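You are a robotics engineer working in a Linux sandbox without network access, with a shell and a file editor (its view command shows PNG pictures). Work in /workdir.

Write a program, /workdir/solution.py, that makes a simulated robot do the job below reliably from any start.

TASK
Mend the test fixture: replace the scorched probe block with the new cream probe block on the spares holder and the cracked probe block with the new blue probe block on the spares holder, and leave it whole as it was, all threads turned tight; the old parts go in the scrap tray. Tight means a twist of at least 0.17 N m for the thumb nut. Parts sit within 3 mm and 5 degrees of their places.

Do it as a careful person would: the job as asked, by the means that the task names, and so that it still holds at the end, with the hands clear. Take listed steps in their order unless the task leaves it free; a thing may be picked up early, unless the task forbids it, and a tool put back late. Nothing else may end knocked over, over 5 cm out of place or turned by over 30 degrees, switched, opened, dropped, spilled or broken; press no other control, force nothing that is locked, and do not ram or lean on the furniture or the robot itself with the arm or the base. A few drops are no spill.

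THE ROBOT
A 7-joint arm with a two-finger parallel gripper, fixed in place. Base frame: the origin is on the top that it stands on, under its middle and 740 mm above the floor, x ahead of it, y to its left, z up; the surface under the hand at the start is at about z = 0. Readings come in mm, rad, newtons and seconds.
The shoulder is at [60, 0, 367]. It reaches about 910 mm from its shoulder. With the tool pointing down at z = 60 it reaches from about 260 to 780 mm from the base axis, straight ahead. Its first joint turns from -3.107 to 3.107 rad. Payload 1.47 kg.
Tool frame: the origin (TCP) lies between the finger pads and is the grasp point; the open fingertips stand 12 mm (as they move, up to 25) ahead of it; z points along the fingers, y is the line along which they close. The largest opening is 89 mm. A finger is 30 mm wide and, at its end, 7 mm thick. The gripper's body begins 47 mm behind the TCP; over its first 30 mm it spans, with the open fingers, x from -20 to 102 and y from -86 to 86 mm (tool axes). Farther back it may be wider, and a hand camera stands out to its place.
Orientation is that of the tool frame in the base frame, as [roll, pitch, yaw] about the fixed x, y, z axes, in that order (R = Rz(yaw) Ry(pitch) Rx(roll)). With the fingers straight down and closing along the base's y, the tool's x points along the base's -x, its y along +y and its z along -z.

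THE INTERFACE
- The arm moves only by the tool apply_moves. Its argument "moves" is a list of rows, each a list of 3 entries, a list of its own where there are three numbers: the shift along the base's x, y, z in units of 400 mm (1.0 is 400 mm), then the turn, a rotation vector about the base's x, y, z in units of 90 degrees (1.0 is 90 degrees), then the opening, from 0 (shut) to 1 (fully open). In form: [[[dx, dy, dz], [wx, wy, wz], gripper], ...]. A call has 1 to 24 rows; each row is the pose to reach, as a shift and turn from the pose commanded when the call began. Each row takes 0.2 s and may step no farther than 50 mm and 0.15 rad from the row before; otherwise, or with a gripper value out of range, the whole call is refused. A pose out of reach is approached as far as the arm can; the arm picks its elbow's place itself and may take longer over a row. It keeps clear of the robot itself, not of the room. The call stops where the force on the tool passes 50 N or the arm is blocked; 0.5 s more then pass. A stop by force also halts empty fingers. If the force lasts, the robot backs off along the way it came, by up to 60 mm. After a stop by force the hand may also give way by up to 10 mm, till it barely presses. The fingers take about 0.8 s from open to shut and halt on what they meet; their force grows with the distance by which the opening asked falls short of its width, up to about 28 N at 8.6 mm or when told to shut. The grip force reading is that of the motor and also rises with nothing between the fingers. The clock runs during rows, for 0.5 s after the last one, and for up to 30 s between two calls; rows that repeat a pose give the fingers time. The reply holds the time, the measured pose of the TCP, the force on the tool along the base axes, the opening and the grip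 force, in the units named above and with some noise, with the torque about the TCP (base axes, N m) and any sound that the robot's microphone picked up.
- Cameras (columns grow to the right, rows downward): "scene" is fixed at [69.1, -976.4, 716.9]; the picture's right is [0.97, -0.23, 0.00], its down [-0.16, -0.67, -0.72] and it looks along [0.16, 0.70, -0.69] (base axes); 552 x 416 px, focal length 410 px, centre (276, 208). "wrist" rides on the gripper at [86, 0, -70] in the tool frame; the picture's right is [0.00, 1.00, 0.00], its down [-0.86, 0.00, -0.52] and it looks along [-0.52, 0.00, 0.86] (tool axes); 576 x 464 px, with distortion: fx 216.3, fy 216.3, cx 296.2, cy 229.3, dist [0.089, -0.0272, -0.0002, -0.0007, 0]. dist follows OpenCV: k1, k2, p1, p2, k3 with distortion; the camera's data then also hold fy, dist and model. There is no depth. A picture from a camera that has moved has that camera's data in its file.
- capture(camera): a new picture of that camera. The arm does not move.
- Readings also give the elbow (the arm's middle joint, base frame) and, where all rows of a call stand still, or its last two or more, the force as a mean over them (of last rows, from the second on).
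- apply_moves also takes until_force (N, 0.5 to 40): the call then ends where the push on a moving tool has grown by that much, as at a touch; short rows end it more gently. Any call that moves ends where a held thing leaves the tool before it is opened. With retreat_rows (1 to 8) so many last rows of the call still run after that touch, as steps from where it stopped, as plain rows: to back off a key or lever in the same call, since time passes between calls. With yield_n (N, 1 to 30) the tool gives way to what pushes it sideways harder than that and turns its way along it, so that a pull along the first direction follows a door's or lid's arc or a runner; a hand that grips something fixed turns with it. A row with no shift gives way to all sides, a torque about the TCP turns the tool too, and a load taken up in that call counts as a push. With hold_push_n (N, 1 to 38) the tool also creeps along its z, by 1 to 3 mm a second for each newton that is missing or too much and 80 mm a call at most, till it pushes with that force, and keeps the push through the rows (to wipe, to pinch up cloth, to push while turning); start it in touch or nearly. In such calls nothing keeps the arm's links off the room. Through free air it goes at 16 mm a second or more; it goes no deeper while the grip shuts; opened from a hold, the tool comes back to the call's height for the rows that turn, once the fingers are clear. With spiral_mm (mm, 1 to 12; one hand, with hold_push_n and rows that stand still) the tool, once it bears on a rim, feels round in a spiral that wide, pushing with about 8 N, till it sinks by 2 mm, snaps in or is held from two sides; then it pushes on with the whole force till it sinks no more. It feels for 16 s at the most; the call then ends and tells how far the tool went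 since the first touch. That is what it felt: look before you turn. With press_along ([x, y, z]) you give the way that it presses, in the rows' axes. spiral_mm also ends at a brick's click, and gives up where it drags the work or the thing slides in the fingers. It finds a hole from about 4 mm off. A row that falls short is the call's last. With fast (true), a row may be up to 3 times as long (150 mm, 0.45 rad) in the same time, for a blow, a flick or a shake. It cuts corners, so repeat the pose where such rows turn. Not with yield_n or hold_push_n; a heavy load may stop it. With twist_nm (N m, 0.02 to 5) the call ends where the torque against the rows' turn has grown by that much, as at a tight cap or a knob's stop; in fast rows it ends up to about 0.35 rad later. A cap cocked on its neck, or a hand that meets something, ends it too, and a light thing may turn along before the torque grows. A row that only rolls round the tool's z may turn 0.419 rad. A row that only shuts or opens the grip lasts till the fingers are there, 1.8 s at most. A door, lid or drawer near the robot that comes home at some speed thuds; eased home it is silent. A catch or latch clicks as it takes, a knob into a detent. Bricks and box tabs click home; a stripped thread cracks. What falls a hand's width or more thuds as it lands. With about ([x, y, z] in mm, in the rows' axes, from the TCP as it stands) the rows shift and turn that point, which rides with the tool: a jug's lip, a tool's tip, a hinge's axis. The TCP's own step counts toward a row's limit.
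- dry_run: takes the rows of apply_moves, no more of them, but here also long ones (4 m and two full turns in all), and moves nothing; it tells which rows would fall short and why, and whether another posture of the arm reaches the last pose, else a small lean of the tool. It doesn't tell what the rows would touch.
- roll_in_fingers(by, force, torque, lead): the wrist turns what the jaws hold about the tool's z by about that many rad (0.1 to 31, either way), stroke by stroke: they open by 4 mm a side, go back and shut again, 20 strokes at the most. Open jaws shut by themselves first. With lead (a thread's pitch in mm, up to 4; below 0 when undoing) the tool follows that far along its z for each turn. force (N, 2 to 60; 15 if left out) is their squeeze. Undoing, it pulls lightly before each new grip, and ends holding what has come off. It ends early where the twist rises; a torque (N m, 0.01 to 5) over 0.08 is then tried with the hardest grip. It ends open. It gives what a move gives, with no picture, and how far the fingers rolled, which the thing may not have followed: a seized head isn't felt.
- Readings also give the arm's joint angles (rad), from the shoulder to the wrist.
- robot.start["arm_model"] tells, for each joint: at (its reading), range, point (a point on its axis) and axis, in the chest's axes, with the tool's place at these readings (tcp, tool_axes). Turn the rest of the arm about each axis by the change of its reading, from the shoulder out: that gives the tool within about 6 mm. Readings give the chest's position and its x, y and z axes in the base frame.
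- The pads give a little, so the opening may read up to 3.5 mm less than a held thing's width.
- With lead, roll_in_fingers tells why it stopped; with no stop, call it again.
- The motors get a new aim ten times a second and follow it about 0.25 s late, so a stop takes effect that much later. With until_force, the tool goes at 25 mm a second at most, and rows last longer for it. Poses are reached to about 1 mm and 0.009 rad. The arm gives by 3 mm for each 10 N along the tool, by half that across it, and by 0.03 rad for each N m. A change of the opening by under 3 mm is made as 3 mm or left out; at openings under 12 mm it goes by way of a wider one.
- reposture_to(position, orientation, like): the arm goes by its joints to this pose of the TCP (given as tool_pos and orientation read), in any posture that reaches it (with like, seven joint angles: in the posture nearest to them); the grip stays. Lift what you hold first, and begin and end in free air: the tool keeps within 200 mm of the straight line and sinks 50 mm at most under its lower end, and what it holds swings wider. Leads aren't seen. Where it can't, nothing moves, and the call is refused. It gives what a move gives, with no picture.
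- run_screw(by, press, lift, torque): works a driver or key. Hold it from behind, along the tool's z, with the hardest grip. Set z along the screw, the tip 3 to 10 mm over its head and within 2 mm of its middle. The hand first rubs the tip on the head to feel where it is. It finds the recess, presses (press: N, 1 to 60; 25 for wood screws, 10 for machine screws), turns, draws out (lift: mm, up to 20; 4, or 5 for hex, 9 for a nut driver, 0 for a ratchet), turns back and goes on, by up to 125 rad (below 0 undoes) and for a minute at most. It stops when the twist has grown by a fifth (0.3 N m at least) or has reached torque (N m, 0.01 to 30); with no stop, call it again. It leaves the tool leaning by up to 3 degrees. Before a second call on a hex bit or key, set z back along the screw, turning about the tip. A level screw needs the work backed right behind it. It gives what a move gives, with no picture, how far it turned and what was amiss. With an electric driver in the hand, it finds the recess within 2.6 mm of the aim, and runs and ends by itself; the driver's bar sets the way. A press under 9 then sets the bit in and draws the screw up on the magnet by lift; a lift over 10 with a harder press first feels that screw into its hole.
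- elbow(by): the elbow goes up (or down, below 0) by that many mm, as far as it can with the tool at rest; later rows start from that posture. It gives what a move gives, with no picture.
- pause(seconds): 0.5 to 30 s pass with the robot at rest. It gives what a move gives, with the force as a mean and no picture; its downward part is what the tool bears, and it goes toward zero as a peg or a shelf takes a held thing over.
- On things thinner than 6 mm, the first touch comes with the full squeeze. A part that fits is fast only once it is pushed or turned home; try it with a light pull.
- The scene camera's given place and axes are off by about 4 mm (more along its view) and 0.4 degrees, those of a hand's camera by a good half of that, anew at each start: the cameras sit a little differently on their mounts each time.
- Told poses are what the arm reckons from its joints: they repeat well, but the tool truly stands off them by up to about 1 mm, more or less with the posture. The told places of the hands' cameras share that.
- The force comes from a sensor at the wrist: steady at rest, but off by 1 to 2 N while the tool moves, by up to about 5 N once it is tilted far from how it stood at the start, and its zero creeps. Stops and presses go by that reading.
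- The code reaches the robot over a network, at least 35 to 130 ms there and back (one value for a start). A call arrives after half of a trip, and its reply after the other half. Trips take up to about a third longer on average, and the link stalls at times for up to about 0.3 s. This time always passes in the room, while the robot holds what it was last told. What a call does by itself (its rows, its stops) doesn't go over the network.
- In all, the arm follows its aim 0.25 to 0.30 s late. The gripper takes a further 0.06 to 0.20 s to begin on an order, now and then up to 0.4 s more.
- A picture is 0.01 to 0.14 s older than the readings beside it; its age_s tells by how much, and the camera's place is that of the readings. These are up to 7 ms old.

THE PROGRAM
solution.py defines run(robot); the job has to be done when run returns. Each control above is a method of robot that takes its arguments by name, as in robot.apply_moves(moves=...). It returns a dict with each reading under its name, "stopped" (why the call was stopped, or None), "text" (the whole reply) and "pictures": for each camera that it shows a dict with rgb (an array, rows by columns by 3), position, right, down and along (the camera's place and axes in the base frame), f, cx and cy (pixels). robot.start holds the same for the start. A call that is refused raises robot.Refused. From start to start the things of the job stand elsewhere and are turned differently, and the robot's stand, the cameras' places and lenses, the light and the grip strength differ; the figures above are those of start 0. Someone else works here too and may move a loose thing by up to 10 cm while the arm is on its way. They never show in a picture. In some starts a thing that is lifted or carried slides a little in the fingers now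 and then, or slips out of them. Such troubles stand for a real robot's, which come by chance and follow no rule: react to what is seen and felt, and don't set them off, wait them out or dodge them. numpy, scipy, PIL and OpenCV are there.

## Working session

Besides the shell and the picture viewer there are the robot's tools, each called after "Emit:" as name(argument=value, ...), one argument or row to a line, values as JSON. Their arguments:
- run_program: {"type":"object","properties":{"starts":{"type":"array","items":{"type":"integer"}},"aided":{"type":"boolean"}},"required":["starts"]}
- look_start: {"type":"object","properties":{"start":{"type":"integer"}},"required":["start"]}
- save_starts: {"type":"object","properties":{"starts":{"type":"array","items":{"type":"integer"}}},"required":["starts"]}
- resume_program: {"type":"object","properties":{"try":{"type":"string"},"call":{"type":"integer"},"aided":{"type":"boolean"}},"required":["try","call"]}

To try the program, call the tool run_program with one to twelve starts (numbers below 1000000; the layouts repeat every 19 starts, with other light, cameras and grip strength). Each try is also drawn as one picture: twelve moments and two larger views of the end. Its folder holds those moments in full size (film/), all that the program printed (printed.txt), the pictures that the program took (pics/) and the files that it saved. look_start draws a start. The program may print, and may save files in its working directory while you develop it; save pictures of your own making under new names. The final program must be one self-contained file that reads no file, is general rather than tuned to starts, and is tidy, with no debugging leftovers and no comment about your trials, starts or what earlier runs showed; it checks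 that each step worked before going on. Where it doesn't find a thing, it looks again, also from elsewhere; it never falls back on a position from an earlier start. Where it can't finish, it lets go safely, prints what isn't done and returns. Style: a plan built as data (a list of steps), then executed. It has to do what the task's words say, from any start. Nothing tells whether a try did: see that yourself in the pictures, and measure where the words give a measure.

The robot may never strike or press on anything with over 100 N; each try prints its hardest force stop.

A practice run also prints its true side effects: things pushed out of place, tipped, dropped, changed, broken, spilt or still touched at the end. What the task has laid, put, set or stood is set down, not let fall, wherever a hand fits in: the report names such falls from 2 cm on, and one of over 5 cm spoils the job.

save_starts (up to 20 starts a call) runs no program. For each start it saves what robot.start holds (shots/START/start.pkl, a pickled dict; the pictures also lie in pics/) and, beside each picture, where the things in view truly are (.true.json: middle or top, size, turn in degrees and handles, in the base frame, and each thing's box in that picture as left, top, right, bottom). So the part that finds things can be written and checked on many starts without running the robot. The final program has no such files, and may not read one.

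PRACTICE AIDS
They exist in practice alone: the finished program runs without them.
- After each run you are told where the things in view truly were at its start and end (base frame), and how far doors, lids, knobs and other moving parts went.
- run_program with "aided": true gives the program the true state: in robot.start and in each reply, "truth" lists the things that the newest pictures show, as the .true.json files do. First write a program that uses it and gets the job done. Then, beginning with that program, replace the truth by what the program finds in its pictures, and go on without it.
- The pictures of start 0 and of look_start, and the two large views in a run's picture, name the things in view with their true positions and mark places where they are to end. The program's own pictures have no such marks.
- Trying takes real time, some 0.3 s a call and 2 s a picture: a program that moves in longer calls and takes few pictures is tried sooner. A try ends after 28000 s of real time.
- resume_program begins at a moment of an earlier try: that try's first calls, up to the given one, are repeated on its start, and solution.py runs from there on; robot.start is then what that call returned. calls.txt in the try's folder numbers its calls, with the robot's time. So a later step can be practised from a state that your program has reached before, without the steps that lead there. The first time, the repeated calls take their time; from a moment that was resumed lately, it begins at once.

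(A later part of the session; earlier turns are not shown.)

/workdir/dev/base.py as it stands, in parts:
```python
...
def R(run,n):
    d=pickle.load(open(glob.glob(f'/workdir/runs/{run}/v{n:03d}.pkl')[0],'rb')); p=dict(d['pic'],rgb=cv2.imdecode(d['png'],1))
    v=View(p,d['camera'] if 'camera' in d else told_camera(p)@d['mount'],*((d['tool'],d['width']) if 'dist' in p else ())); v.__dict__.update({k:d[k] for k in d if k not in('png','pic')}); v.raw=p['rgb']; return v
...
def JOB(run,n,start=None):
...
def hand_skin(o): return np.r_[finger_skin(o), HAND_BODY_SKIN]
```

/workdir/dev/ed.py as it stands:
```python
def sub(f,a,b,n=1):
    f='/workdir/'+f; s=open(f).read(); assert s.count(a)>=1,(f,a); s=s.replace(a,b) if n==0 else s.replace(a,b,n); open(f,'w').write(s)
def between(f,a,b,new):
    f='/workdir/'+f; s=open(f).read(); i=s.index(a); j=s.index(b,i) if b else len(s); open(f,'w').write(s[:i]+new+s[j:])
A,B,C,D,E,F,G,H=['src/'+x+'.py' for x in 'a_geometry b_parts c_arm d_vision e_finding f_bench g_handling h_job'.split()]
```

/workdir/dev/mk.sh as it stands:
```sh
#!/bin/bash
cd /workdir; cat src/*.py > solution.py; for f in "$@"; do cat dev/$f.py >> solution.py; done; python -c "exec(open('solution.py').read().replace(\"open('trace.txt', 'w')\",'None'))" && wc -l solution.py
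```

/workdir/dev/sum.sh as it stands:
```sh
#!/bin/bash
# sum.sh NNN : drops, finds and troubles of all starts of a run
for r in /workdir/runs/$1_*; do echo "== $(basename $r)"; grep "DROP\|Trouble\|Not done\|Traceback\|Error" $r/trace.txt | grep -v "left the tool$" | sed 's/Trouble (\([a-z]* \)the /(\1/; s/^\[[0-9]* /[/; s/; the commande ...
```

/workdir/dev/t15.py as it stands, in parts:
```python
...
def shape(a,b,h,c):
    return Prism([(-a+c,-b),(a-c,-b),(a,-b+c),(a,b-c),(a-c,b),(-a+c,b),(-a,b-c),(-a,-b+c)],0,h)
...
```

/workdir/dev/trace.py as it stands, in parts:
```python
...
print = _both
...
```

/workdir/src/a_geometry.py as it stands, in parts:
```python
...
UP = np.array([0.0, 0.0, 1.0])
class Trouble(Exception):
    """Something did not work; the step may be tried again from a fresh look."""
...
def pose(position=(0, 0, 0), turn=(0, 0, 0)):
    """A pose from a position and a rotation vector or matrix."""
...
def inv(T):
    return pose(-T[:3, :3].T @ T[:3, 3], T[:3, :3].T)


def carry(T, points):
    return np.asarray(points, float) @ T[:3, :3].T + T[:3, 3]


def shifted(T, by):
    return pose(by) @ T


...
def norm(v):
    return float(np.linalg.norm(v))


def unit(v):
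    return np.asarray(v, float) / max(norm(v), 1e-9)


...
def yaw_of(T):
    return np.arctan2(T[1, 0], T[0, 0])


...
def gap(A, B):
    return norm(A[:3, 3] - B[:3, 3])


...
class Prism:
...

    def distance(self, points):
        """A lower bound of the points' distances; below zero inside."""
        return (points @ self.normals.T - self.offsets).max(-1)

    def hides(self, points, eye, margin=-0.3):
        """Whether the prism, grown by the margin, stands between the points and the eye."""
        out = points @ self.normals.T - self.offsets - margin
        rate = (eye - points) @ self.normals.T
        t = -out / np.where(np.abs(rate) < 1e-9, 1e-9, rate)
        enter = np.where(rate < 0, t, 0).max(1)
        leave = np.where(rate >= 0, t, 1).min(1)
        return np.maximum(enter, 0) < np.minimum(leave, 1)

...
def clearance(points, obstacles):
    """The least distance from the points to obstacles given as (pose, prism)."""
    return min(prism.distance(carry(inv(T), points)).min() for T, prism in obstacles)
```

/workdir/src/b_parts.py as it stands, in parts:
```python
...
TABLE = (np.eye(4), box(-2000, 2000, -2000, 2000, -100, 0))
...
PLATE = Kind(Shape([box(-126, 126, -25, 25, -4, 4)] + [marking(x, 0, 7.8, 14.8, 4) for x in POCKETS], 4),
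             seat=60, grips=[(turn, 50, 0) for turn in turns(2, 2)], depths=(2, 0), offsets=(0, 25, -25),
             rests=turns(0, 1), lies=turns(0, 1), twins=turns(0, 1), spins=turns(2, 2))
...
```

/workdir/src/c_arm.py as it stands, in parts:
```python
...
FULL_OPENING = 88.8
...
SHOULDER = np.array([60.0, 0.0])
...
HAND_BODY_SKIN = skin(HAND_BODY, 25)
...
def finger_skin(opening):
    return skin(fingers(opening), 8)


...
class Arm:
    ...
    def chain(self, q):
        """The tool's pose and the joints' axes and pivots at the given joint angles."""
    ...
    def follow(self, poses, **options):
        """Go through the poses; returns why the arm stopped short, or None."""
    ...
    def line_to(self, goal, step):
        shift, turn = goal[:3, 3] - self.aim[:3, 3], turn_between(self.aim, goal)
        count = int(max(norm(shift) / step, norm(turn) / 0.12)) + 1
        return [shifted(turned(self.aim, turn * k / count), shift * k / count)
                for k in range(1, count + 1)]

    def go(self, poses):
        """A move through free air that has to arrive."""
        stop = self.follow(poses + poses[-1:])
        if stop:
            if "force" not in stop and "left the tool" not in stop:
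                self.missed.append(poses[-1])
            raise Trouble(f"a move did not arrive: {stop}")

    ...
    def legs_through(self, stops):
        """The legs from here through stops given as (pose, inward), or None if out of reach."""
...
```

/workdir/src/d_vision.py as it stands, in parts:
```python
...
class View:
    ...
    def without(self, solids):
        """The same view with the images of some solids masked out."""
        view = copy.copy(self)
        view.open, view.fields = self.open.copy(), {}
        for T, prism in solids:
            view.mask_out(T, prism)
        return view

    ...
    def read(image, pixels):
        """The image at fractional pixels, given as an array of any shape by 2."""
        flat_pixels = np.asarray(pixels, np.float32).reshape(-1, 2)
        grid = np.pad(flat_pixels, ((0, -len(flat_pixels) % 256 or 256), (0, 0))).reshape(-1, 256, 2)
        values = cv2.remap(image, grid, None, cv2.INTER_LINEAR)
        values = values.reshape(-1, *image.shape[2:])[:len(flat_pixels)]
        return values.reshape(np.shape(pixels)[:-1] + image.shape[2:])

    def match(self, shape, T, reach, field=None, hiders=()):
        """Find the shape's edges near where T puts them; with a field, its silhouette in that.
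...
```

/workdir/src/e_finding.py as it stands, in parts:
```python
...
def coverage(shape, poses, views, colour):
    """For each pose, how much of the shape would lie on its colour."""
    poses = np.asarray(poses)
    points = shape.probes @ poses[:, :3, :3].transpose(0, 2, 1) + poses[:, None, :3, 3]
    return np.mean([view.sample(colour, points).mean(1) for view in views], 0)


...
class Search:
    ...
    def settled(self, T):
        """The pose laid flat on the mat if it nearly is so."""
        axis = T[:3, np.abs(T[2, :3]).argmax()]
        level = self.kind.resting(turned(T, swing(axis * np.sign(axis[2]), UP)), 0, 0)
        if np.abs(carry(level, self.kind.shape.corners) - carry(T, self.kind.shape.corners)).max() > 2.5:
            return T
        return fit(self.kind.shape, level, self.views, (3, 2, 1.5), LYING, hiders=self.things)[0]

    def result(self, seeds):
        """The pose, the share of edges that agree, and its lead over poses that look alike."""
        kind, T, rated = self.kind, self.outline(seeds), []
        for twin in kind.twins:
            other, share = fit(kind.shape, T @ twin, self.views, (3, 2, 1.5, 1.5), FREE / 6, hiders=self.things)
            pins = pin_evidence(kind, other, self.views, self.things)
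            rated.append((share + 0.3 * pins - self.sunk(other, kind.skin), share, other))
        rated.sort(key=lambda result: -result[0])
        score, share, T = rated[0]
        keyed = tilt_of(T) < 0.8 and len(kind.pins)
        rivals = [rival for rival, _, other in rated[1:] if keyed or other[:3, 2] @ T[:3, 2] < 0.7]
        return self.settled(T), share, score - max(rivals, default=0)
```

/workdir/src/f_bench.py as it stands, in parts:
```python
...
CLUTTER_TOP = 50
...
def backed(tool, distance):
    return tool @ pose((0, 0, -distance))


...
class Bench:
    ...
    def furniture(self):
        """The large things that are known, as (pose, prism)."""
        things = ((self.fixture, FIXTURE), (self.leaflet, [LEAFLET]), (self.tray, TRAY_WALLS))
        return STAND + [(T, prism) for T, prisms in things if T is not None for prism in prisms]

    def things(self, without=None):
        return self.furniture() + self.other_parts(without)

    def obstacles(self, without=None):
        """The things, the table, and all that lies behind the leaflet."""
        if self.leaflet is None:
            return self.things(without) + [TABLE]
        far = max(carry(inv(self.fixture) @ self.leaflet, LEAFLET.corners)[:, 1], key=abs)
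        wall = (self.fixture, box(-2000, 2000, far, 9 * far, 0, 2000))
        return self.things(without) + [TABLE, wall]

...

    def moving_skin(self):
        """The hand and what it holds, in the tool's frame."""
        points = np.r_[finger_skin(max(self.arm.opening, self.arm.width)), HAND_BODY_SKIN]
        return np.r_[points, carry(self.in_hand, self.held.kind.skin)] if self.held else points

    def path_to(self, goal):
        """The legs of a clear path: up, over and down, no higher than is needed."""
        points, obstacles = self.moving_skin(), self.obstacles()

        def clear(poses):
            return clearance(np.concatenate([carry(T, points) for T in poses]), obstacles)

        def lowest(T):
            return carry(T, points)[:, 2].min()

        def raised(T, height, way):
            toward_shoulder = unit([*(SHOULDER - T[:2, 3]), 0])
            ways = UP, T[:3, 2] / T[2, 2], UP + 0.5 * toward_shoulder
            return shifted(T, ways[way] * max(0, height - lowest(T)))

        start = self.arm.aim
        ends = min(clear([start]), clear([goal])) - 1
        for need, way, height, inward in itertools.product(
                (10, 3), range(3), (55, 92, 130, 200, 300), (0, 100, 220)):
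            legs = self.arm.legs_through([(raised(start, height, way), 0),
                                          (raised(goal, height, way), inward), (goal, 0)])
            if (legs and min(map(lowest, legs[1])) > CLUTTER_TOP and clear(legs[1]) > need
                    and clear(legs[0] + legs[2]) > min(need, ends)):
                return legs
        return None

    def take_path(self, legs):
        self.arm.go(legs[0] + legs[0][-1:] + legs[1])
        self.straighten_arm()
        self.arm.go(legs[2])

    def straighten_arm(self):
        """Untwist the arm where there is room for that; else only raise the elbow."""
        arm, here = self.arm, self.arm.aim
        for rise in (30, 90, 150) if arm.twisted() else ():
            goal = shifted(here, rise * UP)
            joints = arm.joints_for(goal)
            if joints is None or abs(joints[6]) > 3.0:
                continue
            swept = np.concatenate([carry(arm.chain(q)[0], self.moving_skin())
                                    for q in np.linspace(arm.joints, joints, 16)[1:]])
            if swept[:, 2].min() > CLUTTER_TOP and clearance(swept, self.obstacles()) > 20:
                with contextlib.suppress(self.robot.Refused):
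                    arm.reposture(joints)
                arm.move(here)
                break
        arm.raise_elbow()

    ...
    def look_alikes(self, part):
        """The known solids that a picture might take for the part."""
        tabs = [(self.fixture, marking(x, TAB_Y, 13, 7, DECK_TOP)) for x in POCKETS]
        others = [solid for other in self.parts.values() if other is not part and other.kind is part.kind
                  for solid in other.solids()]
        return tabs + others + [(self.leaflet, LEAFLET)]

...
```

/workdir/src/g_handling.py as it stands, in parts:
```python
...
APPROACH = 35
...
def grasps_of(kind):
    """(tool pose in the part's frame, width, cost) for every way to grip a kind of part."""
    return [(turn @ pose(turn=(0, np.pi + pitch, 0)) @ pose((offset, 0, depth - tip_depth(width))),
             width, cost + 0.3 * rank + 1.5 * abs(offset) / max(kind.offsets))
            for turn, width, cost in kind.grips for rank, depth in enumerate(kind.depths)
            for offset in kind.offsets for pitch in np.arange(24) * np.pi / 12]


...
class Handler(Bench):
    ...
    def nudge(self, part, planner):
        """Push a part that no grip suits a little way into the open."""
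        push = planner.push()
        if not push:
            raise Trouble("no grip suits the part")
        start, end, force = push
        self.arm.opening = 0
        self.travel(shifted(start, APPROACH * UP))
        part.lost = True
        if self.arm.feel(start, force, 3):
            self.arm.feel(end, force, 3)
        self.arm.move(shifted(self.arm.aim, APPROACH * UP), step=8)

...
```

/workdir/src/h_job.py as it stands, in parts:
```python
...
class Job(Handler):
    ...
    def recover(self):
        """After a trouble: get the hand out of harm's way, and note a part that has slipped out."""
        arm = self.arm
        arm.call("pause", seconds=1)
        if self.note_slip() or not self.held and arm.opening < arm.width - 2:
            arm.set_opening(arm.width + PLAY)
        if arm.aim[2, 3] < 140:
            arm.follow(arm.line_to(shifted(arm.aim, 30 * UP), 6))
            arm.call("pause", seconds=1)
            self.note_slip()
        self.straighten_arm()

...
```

View /workdir/pics/a.png

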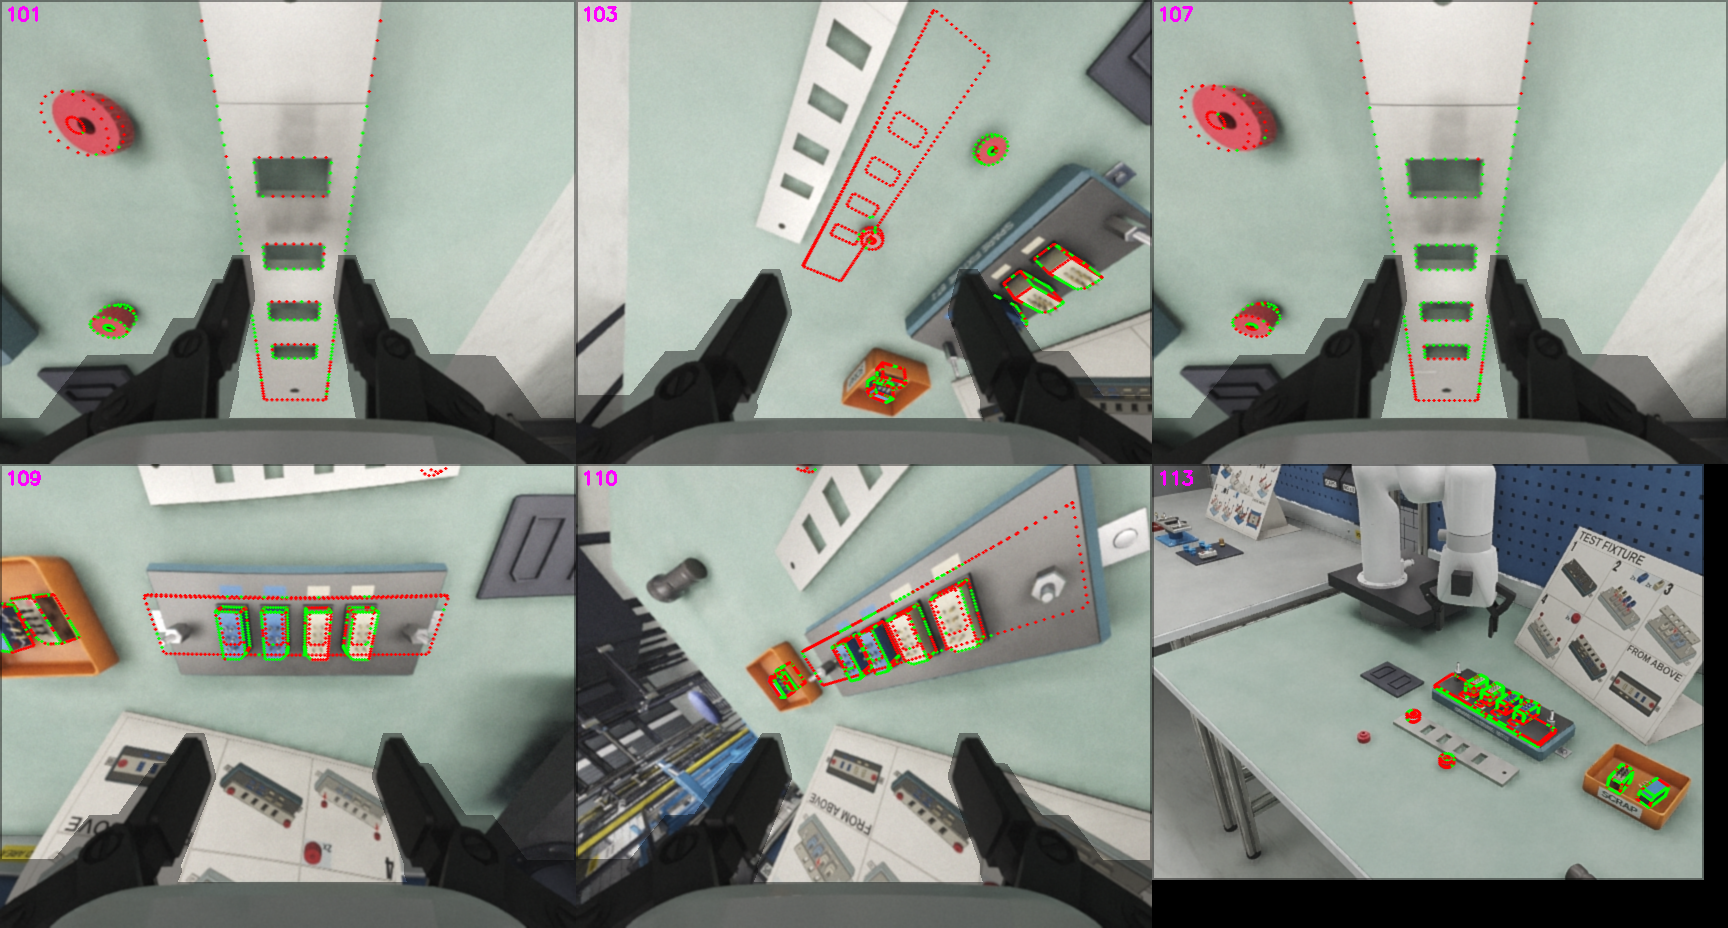

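```bash
cd /workdir; cat > /tmp/t.py <<'EOF'
exec(open('/workdir/dev/base.py').read())
import re,os
rows=[]
for d in sorted(glob.glob('/workdir/runs/0[234][03578]_start*')):
    run=os.path.basename(d)
    if not os.path.exists(d+'/trace.txt') or run[:3] in('020','023','025','027'): continue
    for line in open(d+'/trace.txt'):
        m=re.match(r'\[\d+ p(\d+)\] result (\w+) n(\d) \S+ \[([^\]]*)\].*share (\S+) lead (\S+)',line)
        if not m or float(m[5])<0.5: continue
        n=int(m[1]); xyz=np.array(m[4].split(),float)
        try: j,v=JOB(run,n); j2,_=JOB(run,n+1)
        except Exception: continue
        for k,p in j2.parts.items():
            if p.pose is not None and not p.lost and k in j.parts and j.parts[k].lost and norm(carry(inv(j.fixture),p.pose[:3,3])-xyz)<0.3:
                q=j.parts[k]; vs=[R(run,n-i) for i in range(int(m[3]))]
                cov=coverage(p.kind.shape,[p.pose],[w.without(j.look_alikes(q)) for w in vs],p.colour)[0]
                cov2=coverage(p.kind.shape,[p.pose],vs,p.colour)[0]
                rows.append((cov,cov2,clearance(carry(p.pose,p.kind.shape.skin),j.furniture()+[TABLE]),clearance(carry(p.pose,p.kind.shape.skin),j.things(q)+[TABLE]),float(m[5]),run,n,k,xyz))
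print(len(rows))
for key in (0,3):
    print('--')
    for r in sorted(rows,key=lambda r:r[key])[:11]: print('cov %.2f %.2f furn %.1f all %.1f share %.2f'%r[:5],*r[5:])
EOF
timeout 570 python /tmp/t.py
```

```text
285
--
cov 0.47 0.47 furn 3.9 all 3.9 share 0.85 037_start76 63 cracked block [252.9  -8.1  15. ]
cov 0.51 0.51 furn 3.8 all 3.8 share 0.86 037_start73 72 cracked block [290.5   2.3  15.3]
cov 0.52 0.52 furn -0.4 all -0.4 share 0.82 043_start81 124 second nut [200.1   3.6  12. ]
cov 0.53 0.54 furn -6.1 all -6.9 share 0.65 043_start80 112 plate [ -2.7 -23.7  34.4]
cov 0.60 0.60 furn 1.5 all 1.5 share 0.82 037_start78 59 cracked block [230.9  15.2  14.9]
cov 0.62 0.62 furn 4.1 all 4.1 share 0.86 043_start83 123 cracked block [293.9  -1.4  15.4]
cov 0.64 0.64 furn 4.0 all 4.0 share 0.83 043_start88 111 cracked block [294.8  -0.2  15.2]
cov 0.69 0.69 furn 3.7 all -0.4 share 0.84 035_start61 78 cracked block [282.    2.7  14.8]
cov 0.70 0.70 furn 3.4 all 3.4 share 0.81 037_start77 49 scorched block [279.9   7.6  15.1]
cov 0.70 0.70 furn 2.9 all 2.9 share 0.74 043_start80 75 cracked block [306.2   6.2  14.5]
cov 0.72 0.72 furn 4.1 all 4.1 share 0.82 037_start74 122 cracked block [294.6   1.4  15.6]
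--
cov 0.53 0.54 furn -6.1 all -6.9 share 0.65 043_start80 112 plate [ -2.7 -23.7  34.4]
cov 1.00 1.00 furn -3.9 all -3.9 share 0.74 035_start61 87 new blue block [22.4  5.5 53.1]
cov 0.89 0.90 furn -3.9 all -3.9 share 0.72 038_start78 6 new blue block [18.1 -0.3 49.6]
cov 0.88 0.88 furn -3.9 all -3.9 share 0.77 043_start80 68 cracked block [26.6 -0.9 52.7]
cov 0.84 0.92 furn -3.8 all -3.8 share 0.79 037_start76 44 scorched block [-19.8  -9.6  49.9]
cov 0.94 0.94 furn -3.8 all -3.8 share 0.71 028_start45 49 new cream block [-19.2  -0.2  46.6]
cov 0.95 0.98 furn -3.8 all -3.8 share 0.79 037_start71 76 new blue block [19.7 -0.2 45. ]
cov 0.81 0.89 furn -3.8 all -3.8 share 0.74 035_start60 65 cracked block [ 25.8 -10.4  52.8]
cov 0.91 0.94 furn -3.8 all -3.8 share 0.68 028_start40 57 new cream block [-19.   -0.3  46.6]
cov 0.84 0.85 furn -3.7 all -3.7 share 0.74 037_start71 64 cracked block [19.7 -0.1 44.9]
cov 0.96 0.96 furn 2.7 all -3.7 share 0.60 037_start77 72 new cream block [ -52.3 -225.2   18.3]
```

```bash
cd /workdir; cat > /tmp/t.py <<'EOF'
exec(open('/workdir/dev/base.py').read())
j,v=JOB('043_start88',32); p=j.parts['plate']; j.arm.opening=60
g=grasps_of(PLATE); 
for tool,w,c in g:
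    if c==0 and tool[2,2]<-0.999:
        goal=backed(p.pose@tool,APPROACH); legs=j.path_to(goal)
        if legs is None: continue
        pts=j.moving_skin(); print([len(l) for l in legs], 'w',v.width)
        for T in [j.arm.aim]+sum(legs,[]): print('  ',carry(inv(j.fixture),T[:3,3]).round(), round(np.degrees(yaw_of(inv(j.fixture)@T))), round(clearance(carry(T,pts),j.obstacles()),1), round(carry(T,pts)[:,2].min()))
EOF
python /tmp/t.py 2>&1 | head -16
```

```text
[2, 26, 1] w 88.8
   [148.  -7.  68.] -9 14.3 55
   [148.  -7.  86.] -9 14.3 74
   [148.  -7. 104.] -9 28.0 92
   [142.  -6. 105.] -2 28.5 92
   [136.  -5. 105.] 5 28.9 93
   [131.  -4. 106.] 13 29.3 93
   [125.  -4. 106.] 20 27.4 94
   [119.  -3. 107.] 27 27.4 94
   [113.  -2. 107.] 35 27.9 95
   [108.  -2. 108.] 42 28.3 95
   [102.  -1. 108.] 49 28.8 96
   [ 96.  -0. 109.] 56 26.5 96
   [ 90.  -0. 109.] 64 21.2 96
   [ 85.   0. 109.] 71 21.0 97
   [ 79.   1. 110.] 78 21.4 97
```

```bash
cd /workdir; python /tmp/t.py 2>&1 | tail -n +31 | head -12; grep "p32\]" runs/043_start88/trace.txt | cut -c1-330; grep -n " 5[34][0-9]\." runs/043_start88/calls.txt | tail -12 | tr '\n' ' '; ls runs/043_start88/film
```

```text
   [ -0.  -0. 116.] 180 36.7 104
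[1, 5, 1] w 88.8
   [148.  -7.  68.] -9 14.3 55
   [148.  -7.  68.] -9 14.3 55
   [118.  -3.  77.] -7 14.4 65
   [88.  0. 87.] -5 17.6 75
   [58.  2. 97.] -4 20.4 84
   [ 29.   2. 106.] -2 29.4 94
   [ -0.  -0. 116.] 0 36.7 104
   [ -0.  -0. 116.] 0 36.7 104
[538 p32] route stops 0 w 50 grasp [ 0.  -0.  21.1] to [  80.1 -145.     4. ] yaw 0.0 tilt 0.0 
[541 p32] follow {} stopped in row 5: the force on the tool passed its limit at 76 N (the readings are from after the stop); the commanded pose is now the measured one at [131.6  -9.1 102.2] yaw -10.9 tilt 174.9 w 60.5 
[541 p32] Trouble (lay the guide plate aside): a move did not arrive: stopped in row 5: the force on the tool passed its limit at 76 N (the readings are from after the stop); the commanded pose is now the measured one
[543 p32] call pause  z 106.3 w 62.8 j [-0.742, 0.707, -0.431, 1.815, 0.431, 0.634, 0.312] None {} 
[544 p32] set_opening 72.8 -> 72.8 
[548 p32] call pause  z 136.9 w 72.8 j [-0.719, 0.646, -0.463, 1.819, 0.398, 0.689, 0.333] None {} 
155:155 536.4 s apply_moves 156:156 537.6 s apply_moves 157:157 537.7 s capture 158:158 538.7 s capture 159:159 538.8 s capture 160:160 541.1 s apply_moves 161:161 542.7 s pause 162:162 544.1 s apply_moves 163:163 545.9 s apply_moves 164:164 547.5 s pause 165:165 547.6 s capture 166:166 547.7 s capture 00_0s.png
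01_50s.png
02_89s.png
03_150s.png
04_300s.png
05_455s.png
06_577s.png
07_729s.png
08_878s.png
09_1081s.png
10_1263s.png
11_1440s.png
```

```bash
cd /workdir; cat > /tmp/e.py <<'EOF'
exec(open('/workdir/dev/ed.py').read())
between(A,'''    def distance(self, points):''','''    def hides(self''','''    def distance(self, T, points):
        """A lower bound of the least distance from the prism at T to the points; below zero inside."""
        normals = self.normals @ T[:3, :3].T
        return (normals @ points.T - (self.offsets + normals @ T[:3, 3])[:, None]).max(0).min()

''')
sub(A,"min(prism.distance(carry(inv(T), points)).min() for T, prism in obstacles)","min(prism.distance(T, points) for T, prism in obstacles)")
between(F,'''    def moving_skin(self):''','''    def take_path(self''','''    def moving_skin(self, shut=False):
        """The hand at the openings it goes through (or down to shut) and what it holds, in the tool's frame."""
        low, high = sorted((self.arm.opening, self.arm.width))
        openings = [high] if self.held else np.linspace(0 if shut else low, high, 4)
        points = np.concatenate([finger_skin(opening) for opening in set(np.round(openings))] + [HAND_BODY_SKIN])
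        return np.r_[points, carry(self.in_hand, self.held.kind.skin)] if self.held else points

    def path_to(self, goal):
        """The legs of a clear path: up, over and down, no higher than is needed."""
        points, closed, obstacles = self.moving_skin(), self.moving_skin(shut=True), self.obstacles()

        def clear(poses, hand=points):
            between = [a + (b - a) * share for a, b in zip(poses, poses[1:]) for share in (1 / 3, 2 / 3)]
            return clearance(np.concatenate([carry(T, hand) for T in poses + between]), obstacles)

        def lowest(T):
            return carry(T, closed)[:, 2].min()

        def raised(T, height, way):
            toward_shoulder = unit([*(SHOULDER - T[:2, 3]), 0])
            ways = UP, T[:3, 2] / T[2, 2], UP + 0.5 * toward_shoulder
            return shifted(T, ways[way] * max(0, height - lowest(T)))

        start = self.arm.aim
        ends = min(clear([start]), clear([goal])) - 1
        for need, way, height, inward in itertools.product(
                (10, 3), range(3), (55, 92, 130, 200, 300), (0, 100, 220)):
            legs = self.arm.legs_through([(raised(start, height, way), 0),
                                          (raised(goal, height, way), inward), (goal, 0)])
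            if legs and min(map(lowest, legs[1])) > CLUTTER_TOP:
                up, over, down = [start] + legs[0], legs[0][-1:] + legs[1], legs[1][-1:] + legs[2]
                if clear(over, closed) > need and min(clear(up), clear(down)) > min(need, ends):
                    return legs
        return None

''')
sub(E,'''        return self.settled(T), share, score - max(rivals, default=0)''','''        possible = clearance(carry(T, kind.shape.skin), self.things + [TABLE]) > -5
        return self.settled(T), share * possible, score - max(rivals, default=0)''')
sub(G,'''        if not push:
            raise Trouble("no grip suits the part")''','''        if not push:
            part.lost = True
            raise Trouble("no grip suits the part")''')
sub(H,"arm.follow(arm.line_to(shifted(arm.aim, 30 * UP), 6))","arm.follow(arm.line_to(shifted(arm.aim, 30 * UP), 4), until_force=15)")
EOF
python /tmp/e.py; grep -n "\.distance(" src/*.py; cat > /tmp/t.py <<'EOF'
exec(open('/workdir/dev/base.py').read())
j,v=JOB('043_start88',32); p=j.parts['plate']; j.arm.opening=60
for tool,w,c in grasps_of(PLATE):
    if c==0 and tool[2,2]<-0.999:
        t=time.time(); goal=backed(p.pose@tool,APPROACH); legs=j.path_to(goal); print(time.time()-t,len(j.moving_skin()),[len(l) for l in legs],[carry(inv(j.fixture),l[-1][:3,3]).round() for l in legs])
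# regression: consecutive look poses of earlier tries
bad=0; ts=[]
for run in ('043_start85','043_start89','037_start75'):
    for n in range(4,100):
        j,v=JOB(run,n); w=R(run,n+1)
        if j.leaflet is None or gap(v.tool,w.tool)<40 or v.held!=w.held or min(v.tool[2,3],w.tool[2,3])<60: continue
        if not j.held: j.arm.opening=w.width
        t=time.time(); legs=j.path_to(w.tool); ts.append(time.time()-t)
        if legs is None: bad+=1; print(run,n,v.width,w.width,round(ts[-1],1))
print(bad,len(ts),np.percentile(ts,[50,90,100]))
EOF
python /tmp/t.py
```

```text
src/a_geometry.py:175:    return min(prism.distance(T, points) for T, prism in obstacles)
0.3293154239654541 1804 [2, 26, 1] [array([148.,  -7., 117.]), array([ -0.,   0., 117.]), array([ -0.,  -0., 116.])]
0.1228950023651123 1804 [2, 5, 1] [array([148.,  -7., 117.]), array([ -0.,   0., 117.]), array([ -0.,  -0., 116.])]
0 110 [0.04 0.2  0.32]
```

```bash
cd /workdir; cat > /tmp/e.py <<'EOF'
exec(open('/workdir/dev/ed.py').read())
between(F,'''    def moving_skin(self''','''    def straighten_arm(self''','''    def hand_skin(self, *openings):
        """Points on the hand with what it holds, or else at the given openings, in the tool's frame."""
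        if self.held:
            return np.r_[HAND_BODY_SKIN, finger_skin(round(self.arm.width)), carry(self.in_hand, self.held.kind.skin)]
        return np.concatenate([HAND_BODY_SKIN] + [finger_skin(round(opening)) for opening in openings])

    def path_to(self, goal):
        """The legs of a clear path: up, over and down, no higher than is needed."""
        arm, obstacles = self.arm, self.obstacles()
        leaving, arriving = self.hand_skin(arm.width), self.hand_skin(arm.opening)
        crossing = self.hand_skin(*np.linspace(0, max(arm.width, arm.opening), 4))

        def clear(poses, points):
            between = [a + (b - a) * share for a, b in zip(poses, poses[1:]) for share in (1 / 3, 2 / 3)]
            return clearance(np.concatenate([carry(T, points) for T in poses + between]), obstacles)

        def lowest(T):
            return carry(T, crossing)[:, 2].min()

        def raised(T, height, way):
            toward_shoulder = unit([*(SHOULDER - T[:2, 3]), 0])
            ways = UP, T[:3, 2] / T[2, 2], UP + 0.5 * toward_shoulder
            return shifted(T, ways[way] * max(0, height - lowest(T)))

        at_start, at_goal = clear([arm.aim], leaving), clear([goal], arriving)
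        for need, way, height, inward in itertools.product(
                (10, 3), range(3), (55, 92, 130, 200, 300), (0, 100, 220)):
            legs = arm.legs_through([(raised(arm.aim, height, way), 0),
                                     (raised(goal, height, way), inward), (goal, 0)])
            if (legs and min(map(lowest, legs[1])) > CLUTTER_TOP
                    and clear(legs[0][-1:] + legs[1], crossing) > need
                    and clear([arm.aim] + legs[0], leaving) > min(need, at_start - 1)
                    and clear(legs[1][-1:] + legs[2], arriving) > min(need, at_goal - 1)):
                return legs
        return None

    def take_path(self, legs):
        """Follow a path; empty fingers take their new opening only on its middle leg."""
        arm, opening = self.arm, self.arm.opening
        if not self.held:
            arm.opening = min(arm.width, FULL_OPENING)
        arm.go(legs[0])
        arm.opening = opening
        arm.go(legs[1])
        self.straighten_arm()
        arm.go(legs[2])

''')
sub(F,"carry(arm.chain(q)[0], self.moving_skin())","carry(arm.chain(q)[0], self.hand_skin(0, arm.width))")
sub(F,"points, obstacles = self.moving_skin(), self.obstacles()","points, obstacles = self.hand_skin(self.arm.opening), self.obstacles()")
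EOF
python /tmp/e.py; grep -n moving_skin src/*.py; sed -i 's/len(j.moving_skin()),//' /tmp/t.py; python /tmp/t.py; dev/mk.sh trace drop
```

```text
0.3411290645599365 [2, 26, 1] [array([148.,  -7., 117.]), array([ -0.,   0., 117.]), array([ -0.,  -0., 116.])]
0.12788057327270508 [2, 5, 1] [array([148.,  -7., 117.]), array([ -0.,   0., 117.]), array([ -0.,  -0., 116.])]
0 110 [0.04 0.18 0.29]
1945 solution.py
```

Emit:
run_program(
  starts=[90,91,92,93,94,95,96,97],
  aided=true,
)

```text
start 90: the program ran to its end; ended at 2013 s after 952 calls; force stops 0; side effects: none; picture: runs/044_start90/film.png
truly, at the start (base frame, mm): cream probe block middle [390.0, 260.0, 51.0], turned 0.0 degrees; cream probe block middle [316.0, 98.0, 17.0], turned 129.0 degrees; blue probe block middle [185.0, 359.0, 17.0], turned 131.0 degrees; blue probe block middle [510.0, 260.0, 51.0], turned 0.0 degrees; guide plate middle [450.0, 260.0, 60.0], turned 0.0 degrees; thumb nut middle [338.0, 260.0, 72.0], turned 0.0 degrees; thumb nut middle [562.0, 260.0, 72.0], turned 0.0 degrees; scorched probe block middle [430.0, 260.0, 51.0], turned 0.0 degrees; cracked probe block middle [470.0, 260.0, 51.0], turned 0.0 degrees; scrap top [720.0, 260.0, 4.0], turned 0.0 degrees; scrap tray middle [720.0, 260.0, 18.0], turned 0.0 degrees
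truly, at the end (base frame, mm): cream probe block middle [390.0, 260.0, 51.0], turned 0.0 degrees; cream probe block middle [430.0, 260.0, 51.0], turned 0.0 degrees; blue probe block middle [470.0, 260.0, 51.0], turned 0.0 degrees; blue probe block middle [510.0, 260.0, 51.0], turned 0.0 degrees; guide plate middle [451.0, 260.0, 60.0], turned 0.0 degrees; thumb nut middle [338.0, 260.0, 72.0], turned 57.0 degrees; thumb nut middle [562.0, 260.0, 72.0], turned -23.0 degrees; scorched probe block middle [696.0, 261.0, 21.0], turned -2.0 degrees; cracked probe block middle [745.0, 261.0, 21.0], turned 0.0 degrees; scrap top [720.0, 260.0, 4.0], turned 0.0 degrees; leaflet middle [505.0, 551.0, 133.0], turned -1.0 degrees; spares holder middle [185.0, 260.0, 6.0], turned 0.0 degrees; scrap tray middle [720.0, 260.0, 18.0], turned 0.0 degrees
The fixture is mended.
clock 2012.5 pictures 181

start 91: the program ran to its end; ended at 1406 s after 594 calls; force stops 0; side effects: none; picture: runs/044_start91/film.png
truly, at the start (base frame, mm): cream probe block middle [260.0, -390.0, 51.0], turned -90.0 degrees; cream probe block middle [88.0, -258.0, 21.0], turned 123.0 degrees; blue probe block middle [316.0, -189.0, 17.0], turned 24.0 degrees; blue probe block middle [260.0, -510.0, 51.0], turned -90.0 degrees; guide plate middle [260.0, -450.0, 60.0], turned -90.0 degrees; thumb nut middle [260.0, -338.0, 72.0], turned -90.0 degrees; thumb nut middle [260.0, -562.0, 72.0], turned -90.0 degrees; scorched probe block middle [260.0, -430.0, 51.0], turned -90.0 degrees; cracked probe block middle [260.0, -470.0, 51.0], turned -90.0 degrees; scrap top [260.0, -720.0, 4.0], turned -90.0 degrees; spares holder middle [153.0, -198.0, 6.0], turned -113.0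 degrees
truly, at the end (base frame, mm): cream probe block middle [260.0, -390.0, 51.0], turned -90.0 degrees; cream probe block middle [260.0, -430.0, 51.0], turned -89.0 degrees; blue probe block middle [260.0, -470.0, 51.0], turned -90.0 degrees; blue probe block middle [260.0, -510.0, 51.0], turned -90.0 degrees; guide plate middle [260.0, -451.0, 60.0], turned -90.0 degrees; thumb nut middle [260.0, -338.0, 72.0], turned -112.0 degrees; thumb nut middle [260.0, -562.0, 72.0], turned 39.0 degrees; scorched probe block middle [258.0, -683.0, 21.0], turned -87.0 degrees; cracked probe block middle [260.0, -746.0, 21.0], turned -89.0 degrees; scrap top [260.0, -721.0, 4.0], turned -89.0 degrees; leaflet middle [507.0, -475.0, 133.0], turned -87.0 degrees; scrap tray middle [260.0, -721.0, 18.0], turned -89.0 degrees; spares holder middle [153.0, -198.0, 6.0], turned -113.0 degrees
The fixture is mended.
clock 1405.5 pictures 106

start 92: the program ran to its end; ended at 1280 s after 490 calls; force stops 0; side effects: none; picture: runs/044_start92/film.png
truly, at the start (base frame, mm): cream probe block middle [390.0, 260.0, 51.0], turned 0.0 degrees; cream probe block middle [269.0, 391.0, 17.0], turned 175.0 degrees; blue probe block middle [99.0, 376.0, 17.0], turned 158.0 degrees; blue probe block middle [510.0, 260.0, 51.0], turned 0.0 degrees; guide plate middle [450.0, 260.0, 60.0], turned 0.0 degrees; thumb nut middle [338.0, 260.0, 72.0], turned 0.0 degrees; thumb nut middle [562.0, 260.0, 72.0], turned 0.0 degrees; scorched probe block middle [430.0, 260.0, 51.0], turned 0.0 degrees; cracked probe block middle [470.0, 260.0, 51.0], turned 0.0 degrees; scrap top [720.0, 260.0, 4.0], turned 0.0 degrees; spares holder middle [185.0, 260.0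, 6.0], turned 0.0 degrees; leaflet middle [526.0, 489.0, 133.0], turned -6.0 degrees; scrap tray middle [720.0, 260.0, 18.0], turned 0.0 degrees
truly, at the end (base frame, mm): cream probe block middle [390.0, 260.0, 51.0], turned 0.0 degrees; cream probe block middle [430.0, 260.0, 51.0], turned 0.0 degrees; blue probe block middle [470.0, 260.0, 51.0], turned 0.0 degrees; blue probe block middle [510.0, 260.0, 51.0], turned 0.0 degrees; guide plate middle [451.0, 260.0, 60.0], turned 0.0 degrees; thumb nut middle [338.0, 260.0, 72.0], turned -49.0 degrees; thumb nut middle [562.0, 260.0, 72.0], turned -19.0 degrees; scorched probe block middle [696.0, 261.0, 21.0], turned -2.0 degrees; cracked probe block middle [744.0, 259.0, 21.0], turned 0.0 degrees; scrap top [720.0, 260.0, 4.0], turned 0.0 degrees; spares holder middle [185.0, 260.0, 6.0], turned 0.0 degrees; leaflet middle [526.0, 489.0, 133.0], turned -6.0 degrees; scrap tray middle [720.0, 260.0, 18.0], turned 0.0 degrees
The fixture is mended.
clock 1279.4 pictures 89

start 93: the program ran to its end; ended at 1640 s after 714 calls; force stops 0; side effects: none; picture: runs/044_start93/film.png
truly, at the start (base frame, mm): cream probe block middle [310.0, -340.0, 51.0], turned -90.0 degrees; cream probe block middle [188.0, -159.0, 17.0], turned -73.0 degrees; blue probe block middle [135.0, -466.0, 17.0], turned -111.0 degrees; blue probe block middle [310.0, -460.0, 51.0], turned -90.0 degrees; guide plate middle [310.0, -400.0, 60.0], turned -90.0 degrees; thumb nut middle [310.0, -288.0, 72.0], turned -90.0 degrees; thumb nut middle [310.0, -512.0, 72.0], turned -90.0 degrees; scorched probe block middle [310.0, -380.0, 51.0], turned -90.0 degrees; cracked probe block middle [310.0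, -420.0, 51.0], turned -90.0 degrees; scrap top [310.0, -670.0, 4.0], turned -90.0 degrees; spares holder middle [310.0, -135.0, 6.0], turned -90.0 degrees
truly, at the end (base frame, mm): cream probe block middle [310.0, -340.0, 51.0], turned -90.0 degrees; cream probe block middle [310.0, -380.0, 51.0], turned -89.0 degrees; blue probe block middle [310.0, -420.0, 51.0], turned -90.0 degrees; blue probe block middle [310.0, -460.0, 51.0], turned -90.0 degrees; guide plate middle [310.0, -401.0, 60.0], turned -90.0 degrees; thumb nut middle [310.0, -288.0, 72.0], turned -122.0 degrees; thumb nut middle [310.0, -512.0, 72.0], turned -139.0 degrees; scorched probe block middle [311.0, -701.0, 15.0], turned -86.0 degrees; cracked probe block middle [311.0, -646.0, 21.0], turned -90.0 degrees; scrap top [310.0, -670.0, 4.0], turned -90.0 degrees; spares holder middle [310.0, -135.0, 6.0], turned -90.0 degrees; scrap tray middle [310.0, -670.0, 18.0], turned -90.0 degrees
The fixture is mended.
clock 1640.0 pictures 138

start 94: the program ran to its end; ended at 1639 s after 698 calls; force stops 0; side effects: none; picture: runs/044_start94/film.png
truly, at the start (base frame, mm): cream probe block middle [310.0, -440.0, 51.0], turned -90.0 degrees; cream probe block middle [361.0, -265.0, 11.0], turned 61.0 degrees; blue probe block middle [425.0, -147.0, 17.0], turned -110.0 degrees; blue probe block middle [310.0, -560.0, 51.0], turned -90.0 degrees; guide plate middle [310.0, -500.0, 60.0], turned -90.0 degrees; thumb nut middle [310.0, -388.0, 72.0], turned -90.0 degrees; thumb nut middle [310.0, -612.0, 72.0], turned -90.0 degrees; scorched probe block middle [310.0, -480.0, 51.0], turned -90.0 degrees; cracked probe block middle [310.0, -520.0, 51.0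], turned -90.0 degrees; scrap top [310.0, -770.0, 4.0], turned -90.0 degrees; spares holder middle [284.0, -246.0, 6.0], turned -80.0 degrees; leaflet middle [559.0, -451.0, 133.0], turned -100.0 degrees
truly, at the end (base frame, mm): cream probe block middle [310.0, -440.0, 51.0], turned -90.0 degrees; cream probe block middle [310.0, -480.0, 51.0], turned -90.0 degrees; blue probe block middle [310.0, -520.0, 51.0], turned -90.0 degrees; blue probe block middle [310.0, -560.0, 51.0], turned -90.0 degrees; guide plate middle [310.0, -501.0, 60.0], turned -90.0 degrees; thumb nut middle [310.0, -388.0, 72.0], turned -155.0 degrees; thumb nut middle [310.0, -612.0, 72.0], turned -117.0 degrees; scorched probe block middle [307.0, -750.0, 15.0], turned 112.0 degrees; cracked probe block middle [311.0, -797.0, 21.0], turned -90.0 degrees; scrap top [310.0, -770.0, 4.0], turned -90.0 degrees; scrap tray middle [310.0, -770.0, 18.0], turned -90.0 degrees; leaflet middle [559.0, -451.0, 133.0], turned -100.0 degrees; spares holder middle [284.0, -246.0, 6.0], turned -80.0 degrees
The fixture is mended.
clock 1639.4 pictures 130

start 95: the program ran to its end; ended at 1459 s after 600 calls; force stops 0; side effects: none; picture: runs/044_start95/film.png
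truly, at the start (base frame, mm): cream probe block middle [260.0, -290.0, 51.0], turned -90.0 degrees; cream probe block middle [142.0, -433.0, 17.0], turned -29.0 degrees; blue probe block middle [280.0, 44.0, 17.0], turned 102.0 degrees; blue probe block middle [260.0, -410.0, 51.0], turned -90.0 degrees; guide plate middle [260.0, -350.0, 60.0], turned -90.0 degrees; thumb nut middle [260.0, -238.0, 72.0], turned -90.0 degrees; thumb nut middle [260.0, -462.0, 72.0], turned -90.0 degrees; scorched probe block middle [260.0, -330.0, 51.0], turned -90.0 degrees; cracked probe block middle [260.0, -370.0, 51.0], turned -90.0 degrees; scrap top [260.0, -620.0, 4.0], turned -90.0 degrees
truly, at the end (base frame, mm): cream probe block middle [260.0, -290.0, 51.0], turned -90.0 degrees; cream probe block middle [260.0, -330.0, 51.0], turned -89.0 degrees; blue probe block middle [260.0, -370.0, 51.0], turned -90.0 degrees; blue probe block middle [260.0, -410.0, 51.0], turned -90.0 degrees; guide plate middle [260.0, -351.0, 60.0], turned -90.0 degrees; thumb nut middle [260.0, -238.0, 72.0], turned -166.0 degrees; thumb nut middle [260.0, -462.0, 72.0], turned -116.0 degrees; scorched probe block middle [261.0, -646.0, 21.0], turned -92.0 degrees; cracked probe block middle [261.0, -597.0, 21.0], turned -90.0 degrees; scrap top [260.0, -620.0, 4.0], turned -90.0 degrees; leaflet middle [464.0, -285.0, 133.0], turned -76.0 degrees; spares holder middle [260.0, -85.0, 6.0], turned -90.0 degrees; scrap tray middle [260.0, -620.0, 18.0], turned -90.0 degrees
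The fixture is mended.
clock 1459.1 pictures 107

start 96: the program ran to its end; ended at 1337 s after 514 calls; force stops 0; side effects: none; picture: runs/044_start96/film.png
truly, at the start (base frame, mm): cream probe block middle [190.0, 440.0, 51.0], turned 90.0 degrees; cream probe block middle [140.0, 310.0, 19.0], turned 86.0 degrees; blue probe block middle [293.0, 183.0, 17.0], turned 172.0 degrees; blue probe block middle [190.0, 560.0, 51.0], turned 90.0 degrees; guide plate middle [190.0, 500.0, 60.0], turned 90.0 degrees; thumb nut middle [190.0, 388.0, 72.0], turned 90.0 degrees; thumb nut middle [190.0, 612.0, 72.0], turned 90.0 degrees; scorched probe block middle [190.0, 480.0, 51.0], turned 90.0 degrees; cracked probe block middle [190.0, 520.0, 51.0], turned 90.0 degrees; scrap top [190.0, 770.0, 4.0], turned 90.0 degrees; leaflet middle [-87.0, 514.0, 133.0], turned 84.0 degrees; spares holder middle [155.0, 231.0, 6.0], turned 103.0 degrees
truly, at the end (base frame, mm): cream probe block middle [190.0, 440.0, 51.0], turned 90.0 degrees; cream probe block middle [190.0, 480.0, 51.0], turned 90.0 degrees; blue probe block middle [190.0, 520.0, 51.0], turned 90.0 degrees; blue probe block middle [190.0, 560.0, 51.0], turned 90.0 degrees; guide plate middle [190.0, 501.0, 60.0], turned 90.0 degrees; thumb nut middle [190.0, 388.0, 72.0], turned 43.0 degrees; thumb nut middle [190.0, 612.0, 72.0], turned 98.0 degrees; scorched probe block middle [184.0, 760.0, 21.0], turned 101.0 degrees; cracked probe block middle [191.0, 796.0, 21.0], turned 90.0 degrees; scrap top [190.0, 770.0, 4.0], turned 90.0 degrees; leaflet middle [-87.0, 514.0, 133.0], turned 84.0 degrees; scrap tray middle [190.0, 770.0, 18.0], turned 90.0 degrees; spares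 holder middle [155.0, 231.0, 6.0], turned 103.0 degrees
The fixture is mended.
clock 1336.8 pictures 93

start 97: the program ran to its end; ended at 1643 s after 732 calls; force stops 0; side effects: none; picture: runs/044_start97/film.png
truly, at the start (base frame, mm): cream probe block middle [389.0, 50.0, 51.0], turned -45.0 degrees; cream probe block middle [269.0, 156.0, 19.0], turned 1.0 degrees; blue probe block middle [190.0, 34.0, 23.0], turned -34.0 degrees; blue probe block middle [474.0, -35.0, 51.0], turned -45.0 degrees; guide plate middle [431.0, 7.0, 60.0], turned -45.0 degrees; thumb nut middle [352.0, 86.0, 72.0], turned -45.0 degrees; thumb nut middle [511.0, -72.0, 72.0], turned -45.0 degrees; scorched probe block middle [417.0, 21.0, 51.0], turned -45.0 degrees; cracked probe block middle [445.0, -7.0, 51.0], turned -45.0 degrees; scrap top [622.0, -184.0, 4.0], turned -45.0 degrees; torch middle [537.0, -424.0, 22.0], turned -58.0 degrees; scrap tray middle [622.0, -184.0, 18.0], turned -45.0 degrees
truly, at the end (base frame, mm): cream probe block middle [389.0, 50.0, 51.0], turned -45.0 degrees; cream probe block middle [417.0, 21.0, 51.0], turned -45.0 degrees; blue probe block middle [445.0, -7.0, 51.0], turned -45.0 degrees; blue probe block middle [474.0, -35.0, 51.0], turned -45.0 degrees; guide plate middle [432.0, 7.0, 60.0], turned -45.0 degrees; thumb nut middle [352.0, 86.0, 72.0], turned -17.0 degrees; thumb nut middle [511.0, -72.0, 72.0], turned -148.0 degrees; scorched probe block middle [662.0, -200.0, 15.0], turned 168.0 degrees; cracked probe block middle [606.0, -166.0, 21.0], turned -45.0 degrees; scrap top [622.0, -184.0, 4.0], turned -45.0 degrees; spares holder middle [221.0, 100.0, 6.0], turned -74.0 degrees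; leaflet middle [715.0, 139.0, 133.0], turned -43.0 degrees; scrap tray middle [622.0, -184.0, 18.0], turned -45.0 degrees
The fixture is mended.
clock 1643.3 pictures 141
```

```bash
cd /workdir; dev/sum.sh 044 110 | grep -v "DROP\|left the fingers" | head -40; cp -r src /workdir/dev/src_backup_044; dev/mk.sh; awk 'length>120{print FILENAME": "FNR": "length}' src/*.py; python -m pyflakes solution.py 2>&1 | head; python - <<'EOF'
import re,collections
s=open('/workdir/solution.py').read()
names=set(re.findall(r'def (\w+)',s))|set(re.findall(r'^([A-Z_]+)\b',s,re.M))|set(re.findall(r'self\.(\w+)',s))
for n in sorted(names):
    if len(re.findall(r'\b'+n+r'\b',s))<2: print('unused',n)
EOF
```

```text
== 044_start90
6 [p55] (fit new cream block): a move did not arrive: it ended elsewhere
6 [p84] (put cracked block in the scrap tray): the fingers met something on the way to the part
[p120] (put cracked block in the scrap tray): the fingers did not close on the part
[p164] (screw first thumb nut tight): the part could not be turned the right way
== 044_start91
[p52] (fit new cream block): a move did not arrive: stopped in row 3: the held thing left the tool
[p83] (put guide plate back): a move did not arrive: stopped in row 1: the held thing left the tool
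== 044_start92
== 044_start93
[p111] (fit new blue block): the part is not where it was expected
== 044_start94
[p74] (fit new cream block): the part is not where it was expected
== 044_start95
[p33] (lay guide plate aside): a move did not arrive: stopped in row 6: the held thing left the tool
[p46] (fit new cream block): the part is not where it was expected
== 044_start96
== 044_start97
[p39] (lay guide plate aside): a move did not arrive: stopped in row 9: the held thing left the tool
[p97] (screw first thumb nut tight): the part is not where it was expected
[p105] (screw second thumb nut tight): the part is not where it was expected
[p116] (screw second thumb nut tight): a move did not arrive: stopped in row 3: the held thing left the tool
1847 solution.py
python3.13: No module named pyflakes
unused run
```

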